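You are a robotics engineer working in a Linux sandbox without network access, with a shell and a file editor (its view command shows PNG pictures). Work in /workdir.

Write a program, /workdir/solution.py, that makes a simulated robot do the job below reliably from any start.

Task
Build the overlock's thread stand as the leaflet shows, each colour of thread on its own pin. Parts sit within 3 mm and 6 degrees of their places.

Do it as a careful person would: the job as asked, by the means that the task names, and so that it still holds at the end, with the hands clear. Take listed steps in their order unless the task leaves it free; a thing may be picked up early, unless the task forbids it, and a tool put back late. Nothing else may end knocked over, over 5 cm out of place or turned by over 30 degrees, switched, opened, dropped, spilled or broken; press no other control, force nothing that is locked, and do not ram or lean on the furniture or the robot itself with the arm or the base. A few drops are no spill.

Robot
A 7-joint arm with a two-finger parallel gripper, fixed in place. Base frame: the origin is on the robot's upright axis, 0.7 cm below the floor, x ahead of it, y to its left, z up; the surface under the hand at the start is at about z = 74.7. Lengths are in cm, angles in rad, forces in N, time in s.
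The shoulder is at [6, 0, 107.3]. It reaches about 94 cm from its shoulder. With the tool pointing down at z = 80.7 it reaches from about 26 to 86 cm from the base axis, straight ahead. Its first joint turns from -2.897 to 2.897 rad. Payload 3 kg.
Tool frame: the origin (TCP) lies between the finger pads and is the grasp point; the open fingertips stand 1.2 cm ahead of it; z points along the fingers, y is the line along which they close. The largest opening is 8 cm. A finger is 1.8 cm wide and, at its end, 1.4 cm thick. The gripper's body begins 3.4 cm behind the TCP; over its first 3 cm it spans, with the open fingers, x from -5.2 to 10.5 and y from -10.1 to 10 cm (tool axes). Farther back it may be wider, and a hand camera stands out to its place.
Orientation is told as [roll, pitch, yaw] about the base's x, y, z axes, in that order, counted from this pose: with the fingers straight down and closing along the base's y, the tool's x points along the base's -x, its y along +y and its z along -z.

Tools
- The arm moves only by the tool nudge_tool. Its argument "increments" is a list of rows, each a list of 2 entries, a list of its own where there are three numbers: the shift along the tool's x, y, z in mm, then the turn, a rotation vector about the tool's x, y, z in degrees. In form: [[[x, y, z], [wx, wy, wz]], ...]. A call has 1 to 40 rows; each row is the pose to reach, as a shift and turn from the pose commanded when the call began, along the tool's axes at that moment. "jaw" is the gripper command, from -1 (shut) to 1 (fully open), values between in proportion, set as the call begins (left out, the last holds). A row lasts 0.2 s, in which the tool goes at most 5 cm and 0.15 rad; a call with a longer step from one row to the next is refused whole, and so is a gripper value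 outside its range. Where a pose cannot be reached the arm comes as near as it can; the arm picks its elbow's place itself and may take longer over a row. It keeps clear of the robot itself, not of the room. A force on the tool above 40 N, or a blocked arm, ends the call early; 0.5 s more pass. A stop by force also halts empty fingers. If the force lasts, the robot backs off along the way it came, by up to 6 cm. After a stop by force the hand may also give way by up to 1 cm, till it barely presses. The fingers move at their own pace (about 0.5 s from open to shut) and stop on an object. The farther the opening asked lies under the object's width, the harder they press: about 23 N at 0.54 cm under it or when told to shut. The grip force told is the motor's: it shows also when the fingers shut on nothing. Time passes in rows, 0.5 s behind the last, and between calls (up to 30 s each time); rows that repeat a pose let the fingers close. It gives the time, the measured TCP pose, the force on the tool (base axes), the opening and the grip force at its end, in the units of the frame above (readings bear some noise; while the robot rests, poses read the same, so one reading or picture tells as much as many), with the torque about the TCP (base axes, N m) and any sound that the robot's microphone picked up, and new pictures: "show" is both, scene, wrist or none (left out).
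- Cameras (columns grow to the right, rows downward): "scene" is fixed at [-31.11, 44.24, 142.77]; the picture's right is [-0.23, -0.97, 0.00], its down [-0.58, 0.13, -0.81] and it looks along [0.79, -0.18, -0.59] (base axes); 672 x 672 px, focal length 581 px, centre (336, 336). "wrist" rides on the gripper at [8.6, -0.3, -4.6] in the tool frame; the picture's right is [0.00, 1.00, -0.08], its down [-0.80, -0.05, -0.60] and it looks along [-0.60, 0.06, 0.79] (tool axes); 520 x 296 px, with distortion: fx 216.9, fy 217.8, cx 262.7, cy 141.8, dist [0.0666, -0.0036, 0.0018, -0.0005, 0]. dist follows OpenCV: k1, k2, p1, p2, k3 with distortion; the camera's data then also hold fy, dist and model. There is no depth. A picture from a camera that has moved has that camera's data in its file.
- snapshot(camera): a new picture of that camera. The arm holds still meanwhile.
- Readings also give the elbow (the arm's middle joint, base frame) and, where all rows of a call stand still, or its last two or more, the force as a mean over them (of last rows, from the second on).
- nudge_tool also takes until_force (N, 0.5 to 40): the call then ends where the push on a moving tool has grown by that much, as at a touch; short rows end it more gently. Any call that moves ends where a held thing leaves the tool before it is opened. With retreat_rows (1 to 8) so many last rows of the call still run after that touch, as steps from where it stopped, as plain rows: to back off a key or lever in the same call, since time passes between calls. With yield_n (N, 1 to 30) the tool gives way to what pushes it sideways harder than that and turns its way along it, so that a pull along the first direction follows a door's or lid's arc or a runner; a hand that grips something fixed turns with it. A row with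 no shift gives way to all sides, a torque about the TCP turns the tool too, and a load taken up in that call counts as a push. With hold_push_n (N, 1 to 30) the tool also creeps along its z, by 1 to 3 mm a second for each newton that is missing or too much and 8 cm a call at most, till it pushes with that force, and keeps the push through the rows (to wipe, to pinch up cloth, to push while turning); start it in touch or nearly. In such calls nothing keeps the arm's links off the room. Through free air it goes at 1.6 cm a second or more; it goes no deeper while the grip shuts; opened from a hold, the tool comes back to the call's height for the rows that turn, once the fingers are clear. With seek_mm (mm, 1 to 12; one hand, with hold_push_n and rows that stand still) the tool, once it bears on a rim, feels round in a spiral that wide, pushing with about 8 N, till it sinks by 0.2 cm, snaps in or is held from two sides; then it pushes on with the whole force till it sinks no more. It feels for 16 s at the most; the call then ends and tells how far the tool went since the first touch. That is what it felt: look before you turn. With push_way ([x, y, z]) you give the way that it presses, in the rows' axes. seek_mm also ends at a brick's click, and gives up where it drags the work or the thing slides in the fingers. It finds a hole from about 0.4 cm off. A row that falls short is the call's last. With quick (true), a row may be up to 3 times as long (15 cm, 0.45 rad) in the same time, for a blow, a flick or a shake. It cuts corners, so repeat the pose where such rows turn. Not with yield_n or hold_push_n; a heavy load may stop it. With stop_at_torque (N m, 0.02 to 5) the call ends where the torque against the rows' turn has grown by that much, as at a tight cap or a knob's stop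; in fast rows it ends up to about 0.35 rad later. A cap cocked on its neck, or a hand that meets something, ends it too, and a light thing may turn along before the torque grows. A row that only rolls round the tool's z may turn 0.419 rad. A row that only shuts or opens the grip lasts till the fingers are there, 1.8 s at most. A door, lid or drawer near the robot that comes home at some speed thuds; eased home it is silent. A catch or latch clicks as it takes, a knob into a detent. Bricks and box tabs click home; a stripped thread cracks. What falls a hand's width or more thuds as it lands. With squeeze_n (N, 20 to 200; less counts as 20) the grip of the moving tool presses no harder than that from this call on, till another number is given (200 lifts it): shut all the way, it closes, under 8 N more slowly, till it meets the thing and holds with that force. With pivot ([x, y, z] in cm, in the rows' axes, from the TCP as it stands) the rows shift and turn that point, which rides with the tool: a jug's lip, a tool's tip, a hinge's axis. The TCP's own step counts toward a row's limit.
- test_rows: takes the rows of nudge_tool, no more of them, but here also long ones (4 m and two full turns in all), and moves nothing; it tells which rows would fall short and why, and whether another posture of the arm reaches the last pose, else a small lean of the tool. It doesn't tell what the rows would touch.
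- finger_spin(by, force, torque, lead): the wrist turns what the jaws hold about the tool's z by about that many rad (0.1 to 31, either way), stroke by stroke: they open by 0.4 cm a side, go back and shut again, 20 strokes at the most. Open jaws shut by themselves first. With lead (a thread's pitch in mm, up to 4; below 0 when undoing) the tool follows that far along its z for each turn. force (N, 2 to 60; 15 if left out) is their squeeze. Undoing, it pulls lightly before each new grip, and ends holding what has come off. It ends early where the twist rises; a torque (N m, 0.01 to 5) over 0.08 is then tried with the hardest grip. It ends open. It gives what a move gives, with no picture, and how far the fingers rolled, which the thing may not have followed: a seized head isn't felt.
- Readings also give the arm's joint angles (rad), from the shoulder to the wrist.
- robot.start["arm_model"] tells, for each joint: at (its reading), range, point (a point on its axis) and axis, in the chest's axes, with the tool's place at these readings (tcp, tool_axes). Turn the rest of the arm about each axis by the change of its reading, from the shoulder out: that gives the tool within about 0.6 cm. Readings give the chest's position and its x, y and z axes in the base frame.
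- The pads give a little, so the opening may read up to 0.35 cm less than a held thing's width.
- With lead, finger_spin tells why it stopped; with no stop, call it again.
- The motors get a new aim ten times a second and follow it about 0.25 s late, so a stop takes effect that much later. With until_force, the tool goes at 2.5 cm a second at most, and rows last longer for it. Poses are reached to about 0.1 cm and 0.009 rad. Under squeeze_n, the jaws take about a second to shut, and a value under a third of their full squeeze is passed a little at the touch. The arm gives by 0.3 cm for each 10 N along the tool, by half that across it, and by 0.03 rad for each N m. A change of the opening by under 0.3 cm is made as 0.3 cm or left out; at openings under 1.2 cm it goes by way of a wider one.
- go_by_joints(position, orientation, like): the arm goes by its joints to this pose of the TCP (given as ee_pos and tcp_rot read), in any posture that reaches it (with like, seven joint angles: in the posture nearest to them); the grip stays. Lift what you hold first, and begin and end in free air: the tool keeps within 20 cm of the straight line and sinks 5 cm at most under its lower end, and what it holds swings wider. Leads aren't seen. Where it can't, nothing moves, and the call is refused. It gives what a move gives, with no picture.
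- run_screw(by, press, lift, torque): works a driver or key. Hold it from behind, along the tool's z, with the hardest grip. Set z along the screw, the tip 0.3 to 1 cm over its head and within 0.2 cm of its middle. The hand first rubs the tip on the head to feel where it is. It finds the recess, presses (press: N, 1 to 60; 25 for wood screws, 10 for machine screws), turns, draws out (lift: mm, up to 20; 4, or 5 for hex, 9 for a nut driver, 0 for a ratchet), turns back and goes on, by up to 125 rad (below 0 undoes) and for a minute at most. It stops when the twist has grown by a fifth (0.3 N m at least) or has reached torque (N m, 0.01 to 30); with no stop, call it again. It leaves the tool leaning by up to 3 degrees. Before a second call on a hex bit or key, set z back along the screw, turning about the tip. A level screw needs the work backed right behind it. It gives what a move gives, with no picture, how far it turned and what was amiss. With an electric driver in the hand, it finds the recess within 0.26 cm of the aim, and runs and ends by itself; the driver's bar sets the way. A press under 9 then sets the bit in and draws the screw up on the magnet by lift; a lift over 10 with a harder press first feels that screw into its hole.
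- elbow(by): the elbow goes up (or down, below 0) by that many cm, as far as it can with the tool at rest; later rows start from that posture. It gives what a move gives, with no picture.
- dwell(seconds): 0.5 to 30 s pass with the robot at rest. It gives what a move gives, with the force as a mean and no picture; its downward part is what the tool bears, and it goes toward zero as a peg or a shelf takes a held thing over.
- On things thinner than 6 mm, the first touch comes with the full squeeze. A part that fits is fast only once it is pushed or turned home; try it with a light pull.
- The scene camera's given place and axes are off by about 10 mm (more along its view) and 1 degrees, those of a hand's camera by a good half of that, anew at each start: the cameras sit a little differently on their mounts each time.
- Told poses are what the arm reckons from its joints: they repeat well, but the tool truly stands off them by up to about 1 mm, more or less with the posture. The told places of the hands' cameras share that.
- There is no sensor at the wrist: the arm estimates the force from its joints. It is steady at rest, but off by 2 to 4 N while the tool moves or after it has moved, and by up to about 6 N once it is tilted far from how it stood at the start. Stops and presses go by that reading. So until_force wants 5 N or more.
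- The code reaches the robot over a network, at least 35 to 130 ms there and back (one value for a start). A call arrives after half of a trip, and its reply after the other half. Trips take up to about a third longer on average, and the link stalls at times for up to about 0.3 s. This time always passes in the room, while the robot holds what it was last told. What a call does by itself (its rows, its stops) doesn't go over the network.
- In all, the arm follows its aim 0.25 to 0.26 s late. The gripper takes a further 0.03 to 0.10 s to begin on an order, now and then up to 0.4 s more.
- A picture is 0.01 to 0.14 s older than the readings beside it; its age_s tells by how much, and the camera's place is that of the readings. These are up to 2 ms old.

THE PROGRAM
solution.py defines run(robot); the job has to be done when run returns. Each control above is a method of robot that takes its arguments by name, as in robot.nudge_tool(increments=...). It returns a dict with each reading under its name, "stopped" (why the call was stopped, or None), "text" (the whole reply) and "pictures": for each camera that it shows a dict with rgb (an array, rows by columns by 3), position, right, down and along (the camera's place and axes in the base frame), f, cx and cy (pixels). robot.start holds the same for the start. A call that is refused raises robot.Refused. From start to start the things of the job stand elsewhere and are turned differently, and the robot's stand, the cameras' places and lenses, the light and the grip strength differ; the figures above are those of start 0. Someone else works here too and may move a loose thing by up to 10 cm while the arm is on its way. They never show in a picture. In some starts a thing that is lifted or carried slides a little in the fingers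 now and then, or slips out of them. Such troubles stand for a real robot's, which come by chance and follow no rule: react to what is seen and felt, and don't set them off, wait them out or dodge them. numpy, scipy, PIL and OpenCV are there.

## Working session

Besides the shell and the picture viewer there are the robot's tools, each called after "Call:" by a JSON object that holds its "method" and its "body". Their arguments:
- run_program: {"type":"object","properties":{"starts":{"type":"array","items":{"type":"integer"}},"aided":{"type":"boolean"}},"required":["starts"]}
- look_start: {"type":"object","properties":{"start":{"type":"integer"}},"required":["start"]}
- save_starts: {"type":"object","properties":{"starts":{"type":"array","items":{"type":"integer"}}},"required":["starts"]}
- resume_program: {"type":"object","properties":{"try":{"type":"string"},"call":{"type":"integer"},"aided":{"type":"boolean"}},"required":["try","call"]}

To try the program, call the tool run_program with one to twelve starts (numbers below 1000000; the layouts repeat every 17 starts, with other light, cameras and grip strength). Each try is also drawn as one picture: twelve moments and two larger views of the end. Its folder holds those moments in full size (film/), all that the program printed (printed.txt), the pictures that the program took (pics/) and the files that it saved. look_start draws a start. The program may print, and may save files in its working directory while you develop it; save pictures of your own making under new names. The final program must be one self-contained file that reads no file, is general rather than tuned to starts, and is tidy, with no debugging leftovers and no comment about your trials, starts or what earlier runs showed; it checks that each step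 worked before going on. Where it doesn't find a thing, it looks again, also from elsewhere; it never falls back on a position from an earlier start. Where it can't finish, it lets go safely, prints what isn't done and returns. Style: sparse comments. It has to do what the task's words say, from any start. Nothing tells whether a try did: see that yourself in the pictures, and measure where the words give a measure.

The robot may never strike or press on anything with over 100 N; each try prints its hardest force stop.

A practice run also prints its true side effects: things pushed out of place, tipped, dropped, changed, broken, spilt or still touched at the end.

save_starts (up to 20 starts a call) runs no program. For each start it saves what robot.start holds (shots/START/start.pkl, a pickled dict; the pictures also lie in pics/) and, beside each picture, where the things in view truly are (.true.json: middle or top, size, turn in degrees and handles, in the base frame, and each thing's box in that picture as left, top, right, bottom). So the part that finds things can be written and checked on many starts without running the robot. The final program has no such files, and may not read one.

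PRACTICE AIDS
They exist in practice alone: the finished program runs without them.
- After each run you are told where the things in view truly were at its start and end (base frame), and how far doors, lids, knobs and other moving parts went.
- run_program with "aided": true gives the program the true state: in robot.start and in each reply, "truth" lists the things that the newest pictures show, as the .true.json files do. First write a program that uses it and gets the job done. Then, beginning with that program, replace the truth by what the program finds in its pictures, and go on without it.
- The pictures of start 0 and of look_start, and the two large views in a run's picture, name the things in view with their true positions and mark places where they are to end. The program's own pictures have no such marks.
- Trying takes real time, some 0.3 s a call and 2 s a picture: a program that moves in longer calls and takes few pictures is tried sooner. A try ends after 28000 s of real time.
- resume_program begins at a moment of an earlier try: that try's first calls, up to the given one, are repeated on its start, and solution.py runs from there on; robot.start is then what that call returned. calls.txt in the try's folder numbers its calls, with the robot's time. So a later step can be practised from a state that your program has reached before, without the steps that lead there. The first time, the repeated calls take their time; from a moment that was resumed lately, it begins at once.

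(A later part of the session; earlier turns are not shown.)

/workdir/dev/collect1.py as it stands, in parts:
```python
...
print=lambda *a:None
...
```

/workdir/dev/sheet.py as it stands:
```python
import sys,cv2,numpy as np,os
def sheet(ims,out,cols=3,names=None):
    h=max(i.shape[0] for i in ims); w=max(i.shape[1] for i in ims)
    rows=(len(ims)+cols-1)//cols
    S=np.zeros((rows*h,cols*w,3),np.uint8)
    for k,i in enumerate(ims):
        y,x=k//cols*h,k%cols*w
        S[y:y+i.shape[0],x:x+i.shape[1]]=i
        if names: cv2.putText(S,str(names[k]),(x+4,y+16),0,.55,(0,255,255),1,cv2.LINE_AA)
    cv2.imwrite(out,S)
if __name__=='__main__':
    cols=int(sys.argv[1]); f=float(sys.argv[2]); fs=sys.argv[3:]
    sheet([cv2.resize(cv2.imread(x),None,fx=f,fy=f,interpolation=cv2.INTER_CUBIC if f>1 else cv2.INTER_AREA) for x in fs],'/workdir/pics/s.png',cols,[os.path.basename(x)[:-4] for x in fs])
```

View /workdir/pics/s.png

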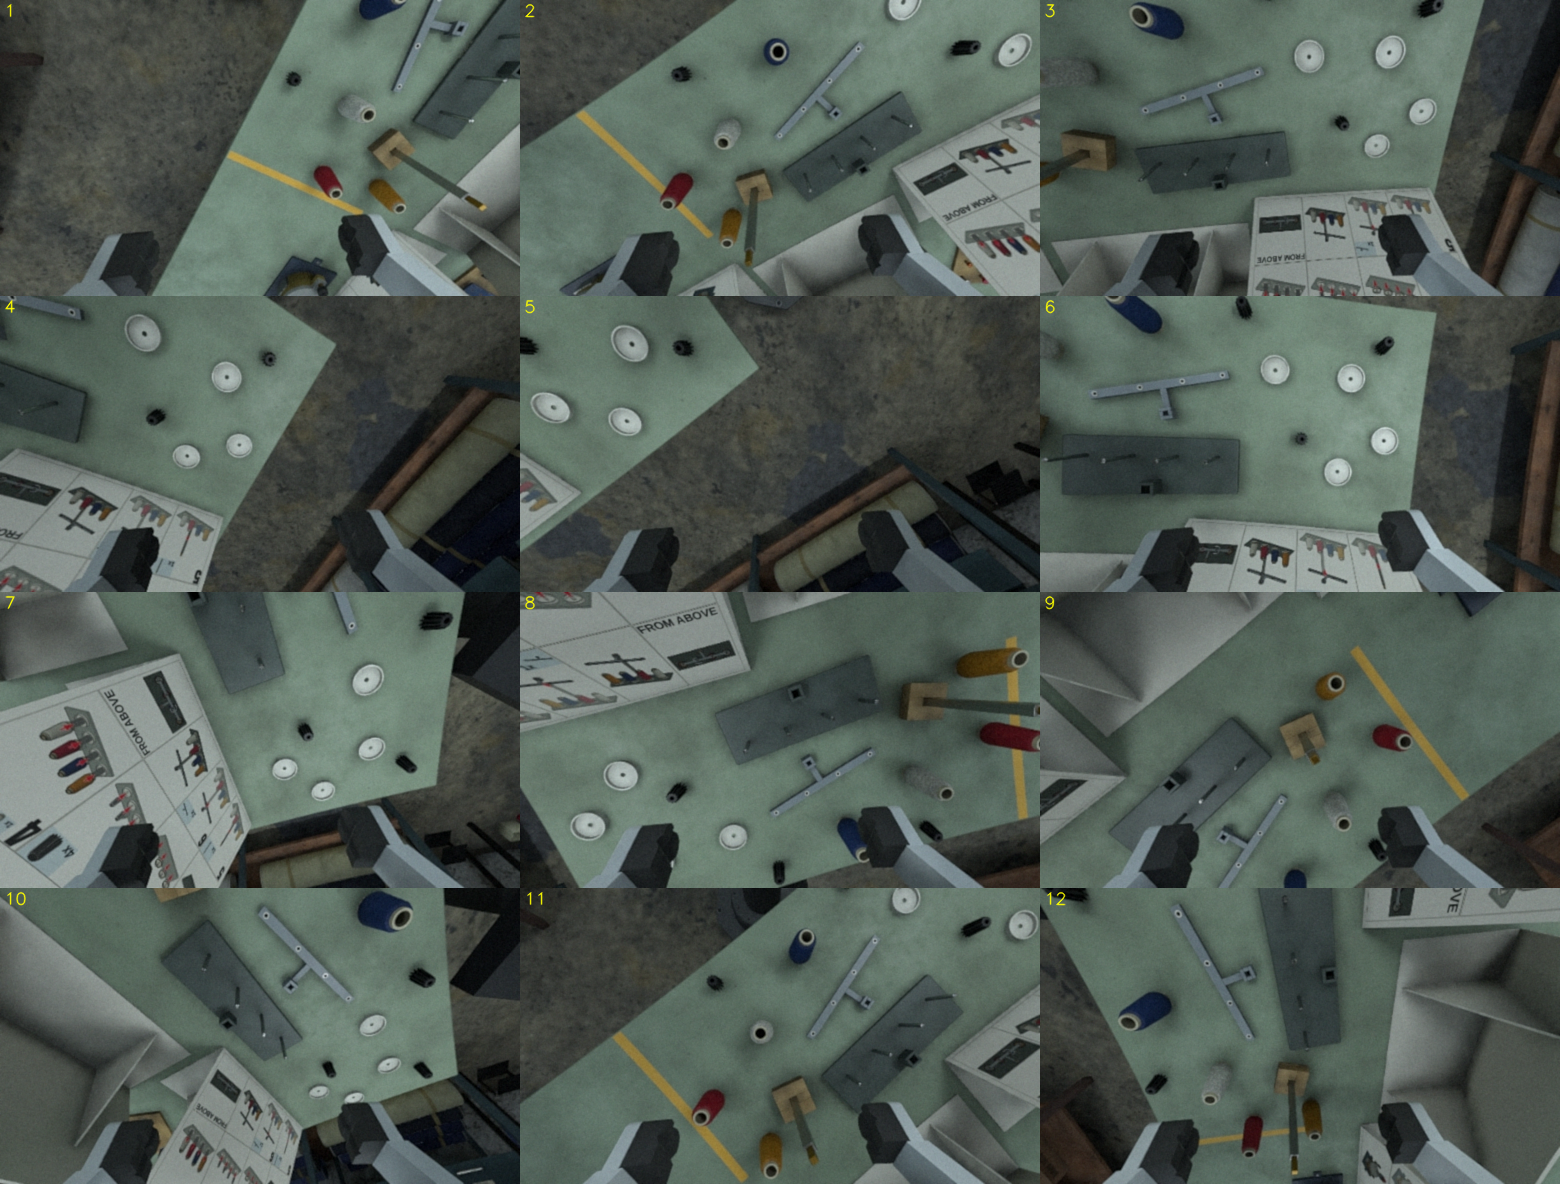

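View /workdir/pics/s2.png

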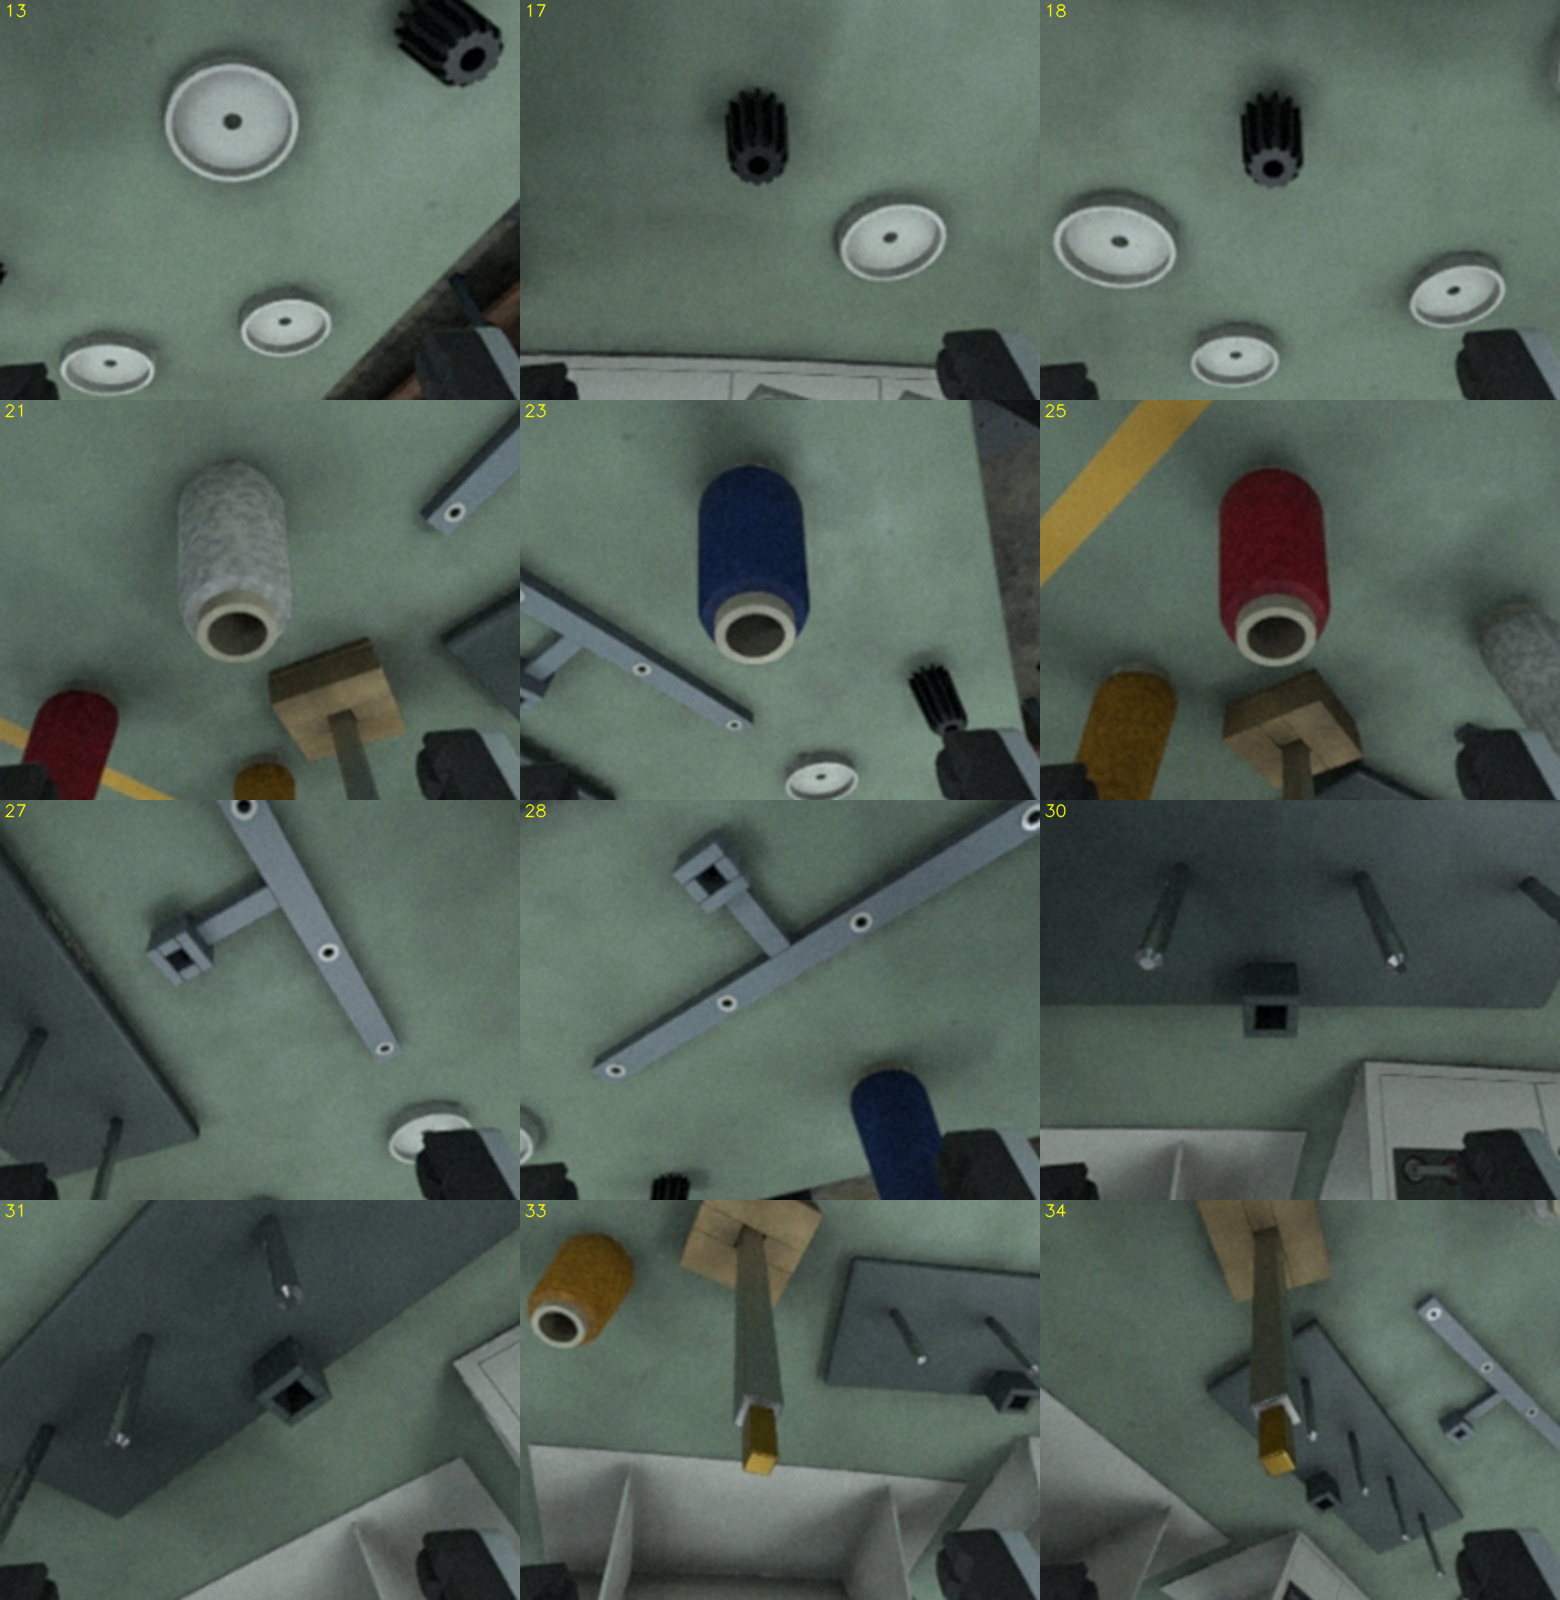

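Call:
{"method": "run_program", "body": {"starts": [1,8,14,5,9,12], "aided": true}}

```text
start 1: the program ran to its end; ended at 162 s after 101 calls; force stops 0; side effects: none; picture: runs/005_start1/film.png
truly, at the start (base frame, cm): thread stand base middle [52.6, 58.7, 79.4], turned -44.0 degrees; cone dish middle [21.6, 43.7, 75.4], turned 23.0 degrees; cone adapter middle [58.7, 38.4, 77.0], turned 172.0 degrees; overlock cone middle [71.5, 59.4, 80.0], turned 97.0 degrees; cone dish middle [33.4, 72.4, 75.4], turned -14.0 degrees; cone adapter middle [39.9, 32.9, 77.0], turned -155.0 degrees; overlock cone middle [44.9, 27.7, 80.0], turned -87.0 degrees; cone dish middle [30.9, 39.6, 75.4], turned 95.0 degrees; cone adapter middle [26.5, 50.1, 77.0], turned 28.0 degrees; overlock cone middle [68.2, 34.6, 80.0], turned -144.0 degrees; cone dish middle [19.9, 62.4, 75.4], turned 178.0 degrees; cone adapter middle [79.5, 25.2, 77.0], turned -52.0 degrees; overlock cone middle [58.5, 14.6, 80.0], turned -92.0 degrees; square mast middle [77.1, 43.3, 87.2], turned -151.0 degrees; thread guide arm middle [43.6, 49.7, 76.0], turned -36.0 degrees
truly, at the end (base frame, cm): thread stand base middle [52.6, 58.7, 79.4], turned -44.0 degrees; cone dish middle [21.6, 43.7, 75.4], turned 23.0 degrees; cone adapter middle [58.7, 38.4, 77.0], turned 172.0 degrees; overlock cone middle [71.5, 59.4, 80.0], turned 97.0 degrees; cone dish middle [33.4, 72.4, 75.4], turned -14.0 degrees; cone adapter middle [39.9, 32.9, 77.0], turned -155.0 degrees; overlock cone middle [44.9, 27.7, 80.0], turned -87.0 degrees; cone dish middle [30.9, 39.6, 75.4], turned 95.0 degrees; cone adapter middle [26.5, 50.1, 77.0], turned 28.0 degrees; overlock cone middle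 [68.2, 34.6, 80.0], turned -144.0 degrees; cone dish middle [19.9, 62.4, 75.4], turned 178.0 degrees; cone adapter middle [79.5, 25.2, 77.0], turned -52.0 degrees; overlock cone middle [58.5, 14.6, 80.0], turned -92.0 degrees; square mast middle [77.1, 43.3, 87.2], turned -151.0 degrees; thread guide arm middle [43.6, 49.7, 76.0], turned -36.0 degrees; leaflet middle [47.8, 88.7, 87.9], turned -37.0 degrees

start 8: the program ran to its end; ended at 164 s after 106 calls; force stops 0; side effects: none; picture: runs/005_start8/film.png
truly, at the start (base frame, cm): thread stand base middle [55.9, 59.4, 78.4], turned -35.0 degrees; cone dish middle [5.3, 56.6, 74.6], turned 24.0 degrees; cone adapter middle [25.0, 73.9, 76.1], turned -92.0 degrees; overlock cone middle [78.7, 21.0, 79.0], turned 74.0 degrees; cone dish middle [33.3, 39.1, 74.6], turned -115.0 degrees; cone adapter middle [20.5, 44.2, 76.1], turned 77.0 degrees; overlock cone middle [72.3, 37.5, 79.0], turned 61.0 degrees; cone dish middle [34.4, 82.0, 74.6], turned 57.0 degrees; cone adapter middle [47.8, 29.2, 76.1], turned 17.0 degrees; overlock cone middle [65.5, 29.2, 79.0], turned 84.0 degrees; cone dish middle [16.6, 73.4, 74.6], turned 177.0 degrees; cone adapter middle [32.3, 67.0, 76.1], turned 18.0 degrees; overlock cone middle [61.2, 19.8, 79.0], turned -160.0 degrees; square mast middle [82.5, 49.7, 85.9], turned 108.0 degrees; thread guide arm middle [47.2, 46.0, 75.1], turned -42.0 degrees
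truly, at the end (base frame, cm): thread stand base middle [55.9, 59.4, 78.4], turned -35.0 degrees; cone dish middle [5.3, 56.6, 74.6], turned 24.0 degrees; cone adapter middle [25.0, 73.9, 76.1], turned -92.0 degrees; overlock cone middle [78.7, 21.0, 79.0], turned 74.0 degrees; cone dish middle [33.3, 39.1, 74.6], turned -115.0 degrees; cone adapter middle [20.5, 44.2, 76.1], turned 77.0 degrees; overlock cone middle [72.3, 37.5, 79.0], turned 61.0 degrees; cone dish middle [34.4, 82.0, 74.6], turned 57.0 degrees; cone adapter middle [47.8, 29.2, 76.1], turned 17.0 degrees; overlock cone middle [65.5, 29.2, 79.0], turned 84.0 degrees; cone dish middle [16.6, 73.4, 74.6], turned 177.0 degrees; cone adapter middle [32.3, 67.0, 76.1], turned 18.0 degrees; overlock cone middle [61.2, 19.8, 79.0], turned -160.0 degrees; square mast middle [82.5, 49.7, 85.9], turned 108.0 degrees; thread guide arm middle [47.2, 46.0, 75.1], turned -42.0 degrees; leaflet middle [86.4, 67.5, 86.7], turned 144.0 degrees

start 14: the program ran to its end; ended at 168 s after 106 calls; force stops 0; side effects: none; picture: runs/005_start14/film.png
truly, at the start (base frame, cm): thread stand base middle [37.1, 58.9, 78.7], turned 160.0 degrees; cone dish middle [14.3, 59.0, 75.0], turned 137.0 degrees; cone adapter middle [27.1, 30.9, 76.5], turned 111.0 degrees; overlock cone middle [74.8, 49.2, 79.2], turned -77.0 degrees; cone dish middle [6.9, 53.5, 75.0], turned 47.0 degrees; cone adapter middle [44.6, 28.0, 76.5], turned -153.0 degrees; overlock cone middle [57.6, 14.6, 79.2], turned 153.0 degrees; cone dish middle [15.1, 68.5, 75.0], turned 179.0 degrees; cone adapter middle [58.6, 37.1, 76.5], turned 84.0 degrees; overlock cone middle [75.5, 37.3, 79.2], turned 173.0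 degrees; cone dish middle [16.7, 46.6, 75.0], turned -51.0 degrees; cone adapter middle [53.3, 47.2, 76.5], turned 100.0 degrees; overlock cone middle [57.6, 22.6, 79.2], turned 57.0 degrees; square mast middle [64.2, 52.3, 85.7], turned 117.0 degrees; thread guide arm middle [40.0, 43.2, 75.5], turned -24.0 degrees
truly, at the end (base frame, cm): thread stand base middle [37.1, 58.9, 78.7], turned 160.0 degrees; cone dish middle [14.3, 59.0, 75.0], turned 137.0 degrees; cone adapter middle [27.1, 30.9, 76.5], turned 111.0 degrees; overlock cone middle [74.8, 49.2, 79.2], turned -77.0 degrees; cone dish middle [6.9, 53.5, 75.0], turned 47.0 degrees; cone adapter middle [44.6, 28.0, 76.5], turned -153.0 degrees; overlock cone middle [65.6, 9.1, 79.2], turned 151.0 degrees; cone dish middle [15.1, 68.5, 75.0], turned 179.0 degrees; cone adapter middle [58.6, 37.1, 76.5], turned 84.0 degrees; overlock cone middle [75.5, 37.3, 79.2], turned 173.0 degrees; cone dish middle [16.7, 46.6, 75.0], turned -51.0 degrees; cone adapter middle [53.3, 47.2, 76.5], turned 100.0 degrees; overlock cone middle [57.6, 22.6, 79.2], turned 57.0 degrees; square mast middle [64.2, 52.3, 85.7], turned 117.0 degrees; thread guide arm middle [40.0, 43.2, 75.5], turned -24.0 degrees; mast block middle [64.2, 52.3, 75.9], turned -55.0 degrees

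start 5: the program ran to its end; ended at 171 s after 109 calls; force stops 0; side effects: none; picture: runs/005_start5/film.png
truly, at the start (base frame, cm): thread stand base middle [70.3, 29.4, 78.0], turned -65.0 degrees; cone dish middle [51.2, 40.6, 74.2], turned 66.0 degrees; cone adapter middle [41.1, 52.8, 75.7], turned 165.0 degrees; overlock cone middle [86.3, -16.3, 78.6], turned -124.0 degrees; cone dish middle [34.9, 40.3, 74.2], turned -36.0 degrees; cone adapter middle [32.1, 51.3, 75.7], turned 90.0 degrees; overlock cone middle [43.3, 18.3, 78.6], turned -30.0 degrees; cone dish middle [40.2, 25.7, 74.2], turned 6.0 degrees; cone adapter middle [70.8, -0.1, 75.7], turned -26.0 degrees; overlock cone middle [90.4, 7.8, 78.6], turned 59.0 degrees; cone dish middle [54.9, 55.5, 74.2], turned -50.0 degrees; cone adapter middle [50.3, 32.4, 75.7], turned 17.0 degrees; overlock cone middle [58.5, -0.1, 78.6], turned 113.0 degrees; square mast middle [80.1, 5.3, 85.6], turned 142.0 degrees; thread guide arm middle [61.6, 17.0, 74.7], turned -38.0 degrees; mast block middle [80.1, 5.3, 75.1], turned -38.0 degrees
truly, at the end (base frame, cm): thread stand base middle [70.3, 29.4, 78.0], turned -65.0 degrees; cone dish middle [51.2, 40.6, 74.2], turned 66.0 degrees; cone adapter middle [41.1, 52.8, 75.7], turned 165.0 degrees; overlock cone middle [86.3, -16.3, 78.6], turned -124.0 degrees; cone dish middle [34.9, 40.3, 74.2], turned -36.0 degrees; cone adapter middle [32.1, 51.3, 75.7], turned 90.0 degrees; overlock cone middle [43.3, 18.3, 78.6], turned -30.0 degrees; cone dish middle [40.2, 25.7, 74.2], turned 6.0 degrees; cone adapter middle [70.8, -0.1, 75.7], turned -26.0 degrees; overlock cone middle [90.4, 7.8, 78.6], turned 59.0 degrees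; cone dish middle [54.9, 55.5, 74.2], turned -50.0 degrees; cone adapter middle [50.3, 32.4, 75.7], turned 17.0 degrees; overlock cone middle [58.5, -0.1, 78.6], turned 113.0 degrees; square mast middle [80.1, 5.3, 85.6], turned 142.0 degrees; thread guide arm middle [61.6, 17.0, 74.7], turned -38.0 degrees; mast block middle [80.1, 5.3, 75.1], turned -38.0 degrees

start 9: the program ran to its end; ended at 166 s after 105 calls; force stops 0; side effects: none; picture: runs/005_start9/film.png
truly, at the start (base frame, cm): thread stand base middle [71.6, 24.7, 78.7], turned -43.0 degrees; cone dish middle [45.3, 51.3, 74.7], turned -78.0 degrees; cone adapter middle [47.4, 10.9, 76.4], turned -79.0 degrees; overlock cone middle [48.2, 4.2, 79.3], turned 58.0 degrees; cone dish middle [49.9, 43.5, 74.7], turned 117.0 degrees; cone adapter middle [74.0, 0.3, 76.4], turned 26.0 degrees; overlock cone middle [77.2, -27.2, 79.3], turned 80.0 degrees; cone dish middle [43.5, 37.9, 74.7], turned -97.0 degrees; cone adapter middle [65.7, -7.9, 76.4], turned -141.0 degrees; overlock cone middle [70.0, -12.4, 79.3], turned 160.0 degrees; cone dish middle [38.5, 19.6, 74.7], turned -62.0 degrees; cone adapter middle [72.4, -17.9, 76.4], turned 92.0 degrees; overlock cone middle [92.6, -8.0, 79.3], turned 143.0 degrees; square mast middle [86.5, 4.7, 86.4], turned -21.0 degrees; thread guide arm middle [58.9, 16.2, 75.3], turned -66.0 degrees
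truly, at the end (base frame, cm): thread stand base middle [71.6, 24.7, 78.7], turned -43.0 degrees; cone dish middle [45.3, 51.3, 74.7], turned -78.0 degrees; cone adapter middle [47.4, 10.9, 76.4], turned -79.0 degrees; overlock cone middle [48.2, 4.2, 79.3], turned 58.0 degrees; cone dish middle [49.9, 43.5, 74.7], turned 117.0 degrees; cone adapter middle [74.0, 0.3, 76.4], turned 26.0 degrees; overlock cone middle [70.2, -23.5, 76.5], turned 61.0 degrees; cone dish middle [43.5, 37.9, 74.7], turned -97.0 degrees; cone adapter middle [65.7, -7.9, 76.4], turned -141.0 degrees; overlock cone middle [70.0, -12.4, 79.3], turned 160.0 degrees; cone dish middle [38.5, 19.6, 74.7], turned -62.0 degrees; cone adapter middle [72.4, -17.9, 76.4], turned 92.0 degrees; overlock cone middle [92.6, -8.0, 79.3], turned 143.0 degrees; square mast middle [86.5, 4.7, 86.4], turned -21.0 degrees; thread guide arm middle [58.9, 16.2, 75.3], turned -66.0 degrees; leaflet middle [79.0, 52.9, 86.9], turned -56.0 degrees

start 12: the program ran to its end; ended at 170 s after 110 calls; force stops 0; side effects: none; picture: runs/005_start12/film.png
truly, at the start (base frame, cm): thread stand base middle [13.9, 76.4, 77.3], turned 148.0 degrees; cone dish middle [3.7, 58.4, 73.9], turned -43.0 degrees; cone adapter middle [22.7, 39.0, 75.3], turned -16.0 degrees; overlock cone middle [39.5, 62.9, 77.9], turned 86.0 degrees; cone dish middle [-5.9, 80.3, 73.9], turned 50.0 degrees; cone adapter middle [6.9, 68.0, 75.3], turned 49.0 degrees; overlock cone middle [61.4, 52.1, 77.9], turned 22.0 degrees; cone dish middle [-7.4, 58.1, 73.9], turned 91.0 degrees; cone adapter middle [14.0, 43.7, 75.3], turned 159.0 degrees; overlock cone middle [38.3, 55.0, 77.9], turned 28.0 degrees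; cone dish middle [-2.7, 71.5, 73.9], turned -153.0 degrees; cone adapter middle [21.7, 47.8, 75.3], turned 14.0 degrees; overlock cone middle [63.8, 33.9, 77.9], turned -115.0 degrees; square mast middle [49.5, 49.8, 84.0], turned 55.0 degrees; thread guide arm middle [23.2, 57.8, 74.4], turned -40.0 degrees; mast block middle [49.5, 49.8, 74.8], turned -26.0 degrees
truly, at the end (base frame, cm): thread stand base middle [13.9, 76.4, 77.3], turned 148.0 degrees; cone dish middle [3.7, 58.4, 73.9], turned -43.0 degrees; cone adapter middle [22.7, 39.0, 75.3], turned -16.0 degrees; overlock cone middle [39.5, 62.9, 77.9], turned 86.0 degrees; cone dish middle [-5.9, 80.3, 73.9], turned 50.0 degrees; cone adapter middle [6.9, 68.0, 75.3], turned 49.0 degrees; overlock cone middle [61.4, 52.1, 77.9], turned 22.0 degrees; cone dish middle [-7.4, 58.1, 73.9], turned 91.0 degrees; cone adapter middle [14.0, 43.7, 75.3], turned 159.0 degrees; overlock cone middle [38.3, 55.0, 77.9], turned 28.0 degrees; cone dish middle [-2.7, 71.5, 73.9], turned -153.0 degrees; cone adapter middle [21.7, 47.8, 75.3], turned 14.0 degrees; overlock cone middle [69.8, 26.3, 75.5], turned -143.0 degrees; square mast middle [49.5, 49.8, 84.0], turned 55.0 degrees; thread guide arm middle [23.2, 57.8, 74.4], turned -40.0 degrees; mast block middle [49.5, 49.8, 74.8], turned -26.0 degrees
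```

```bash
cd /workdir; cat > tmp3.py <<'E'
import pickle,json,cv2,numpy as np,sys
sys.path.insert(0,'dev')
from sheet import sheet
ims=[];nm=[]
for s in (9,12,14):
    L=pickle.load(open(f'runs/005_start{s}/log.pkl','rb'))
    prev=None
    for i,(tag,o) in enumerate(L):
        c=[(t['centre'],t['tilt']) for t in o['truth'] if t['name']=='overlock cone']
        if prev and any(np.linalg.norm(np.array(a[0])-b[0])>.3 for a,b in zip(c,prev)):
            print(s,i,tag,o['time'],L[i-1][1]['ee_pos'],L[i-1][1]['tcp_rot'],o['ee_pos'],[ (b,a) for a,b in zip(c,prev) if np.linalg.norm(np.array(a[0])-b[0])>.3])
            if len(ims)<9 and (not nm or nm[-1][0]!=s):
              for k in (i-1,i,min(i+1,len(L)-1)): ims.append(L[k][1]['pictures']['wrist']['rgb'][...,::-1]); nm.append((s,k))
        prev=c
sheet(ims,'pics/s.png',3,nm)
E
python tmp3.py
```

```text
9 25 cone 122.3 [70.0, -12.41, 88.23] [0.0, 0.0, 1.452] [77.17, -27.23, 88.18] [(([77.2, -27.2, 79.3], 0), ([70.2, -23.5, 76.5], 94))]
12 21 cone 98.0 [14.0, 43.74, 86.01] [0.0, -0.004, 3.03] [63.8, 33.92, 87.56] [(([63.8, 33.9, 77.9], 0), ([69.8, 26.3, 75.5], 94))]
14 20 cone 94.2 [58.54, 37.09, 87.01] [0.0, 0.004, 0.62] [57.56, 14.6, 88.48] [(([57.6, 14.6, 79.2], 0), ([65.6, 9.1, 79.2], 0))]
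```

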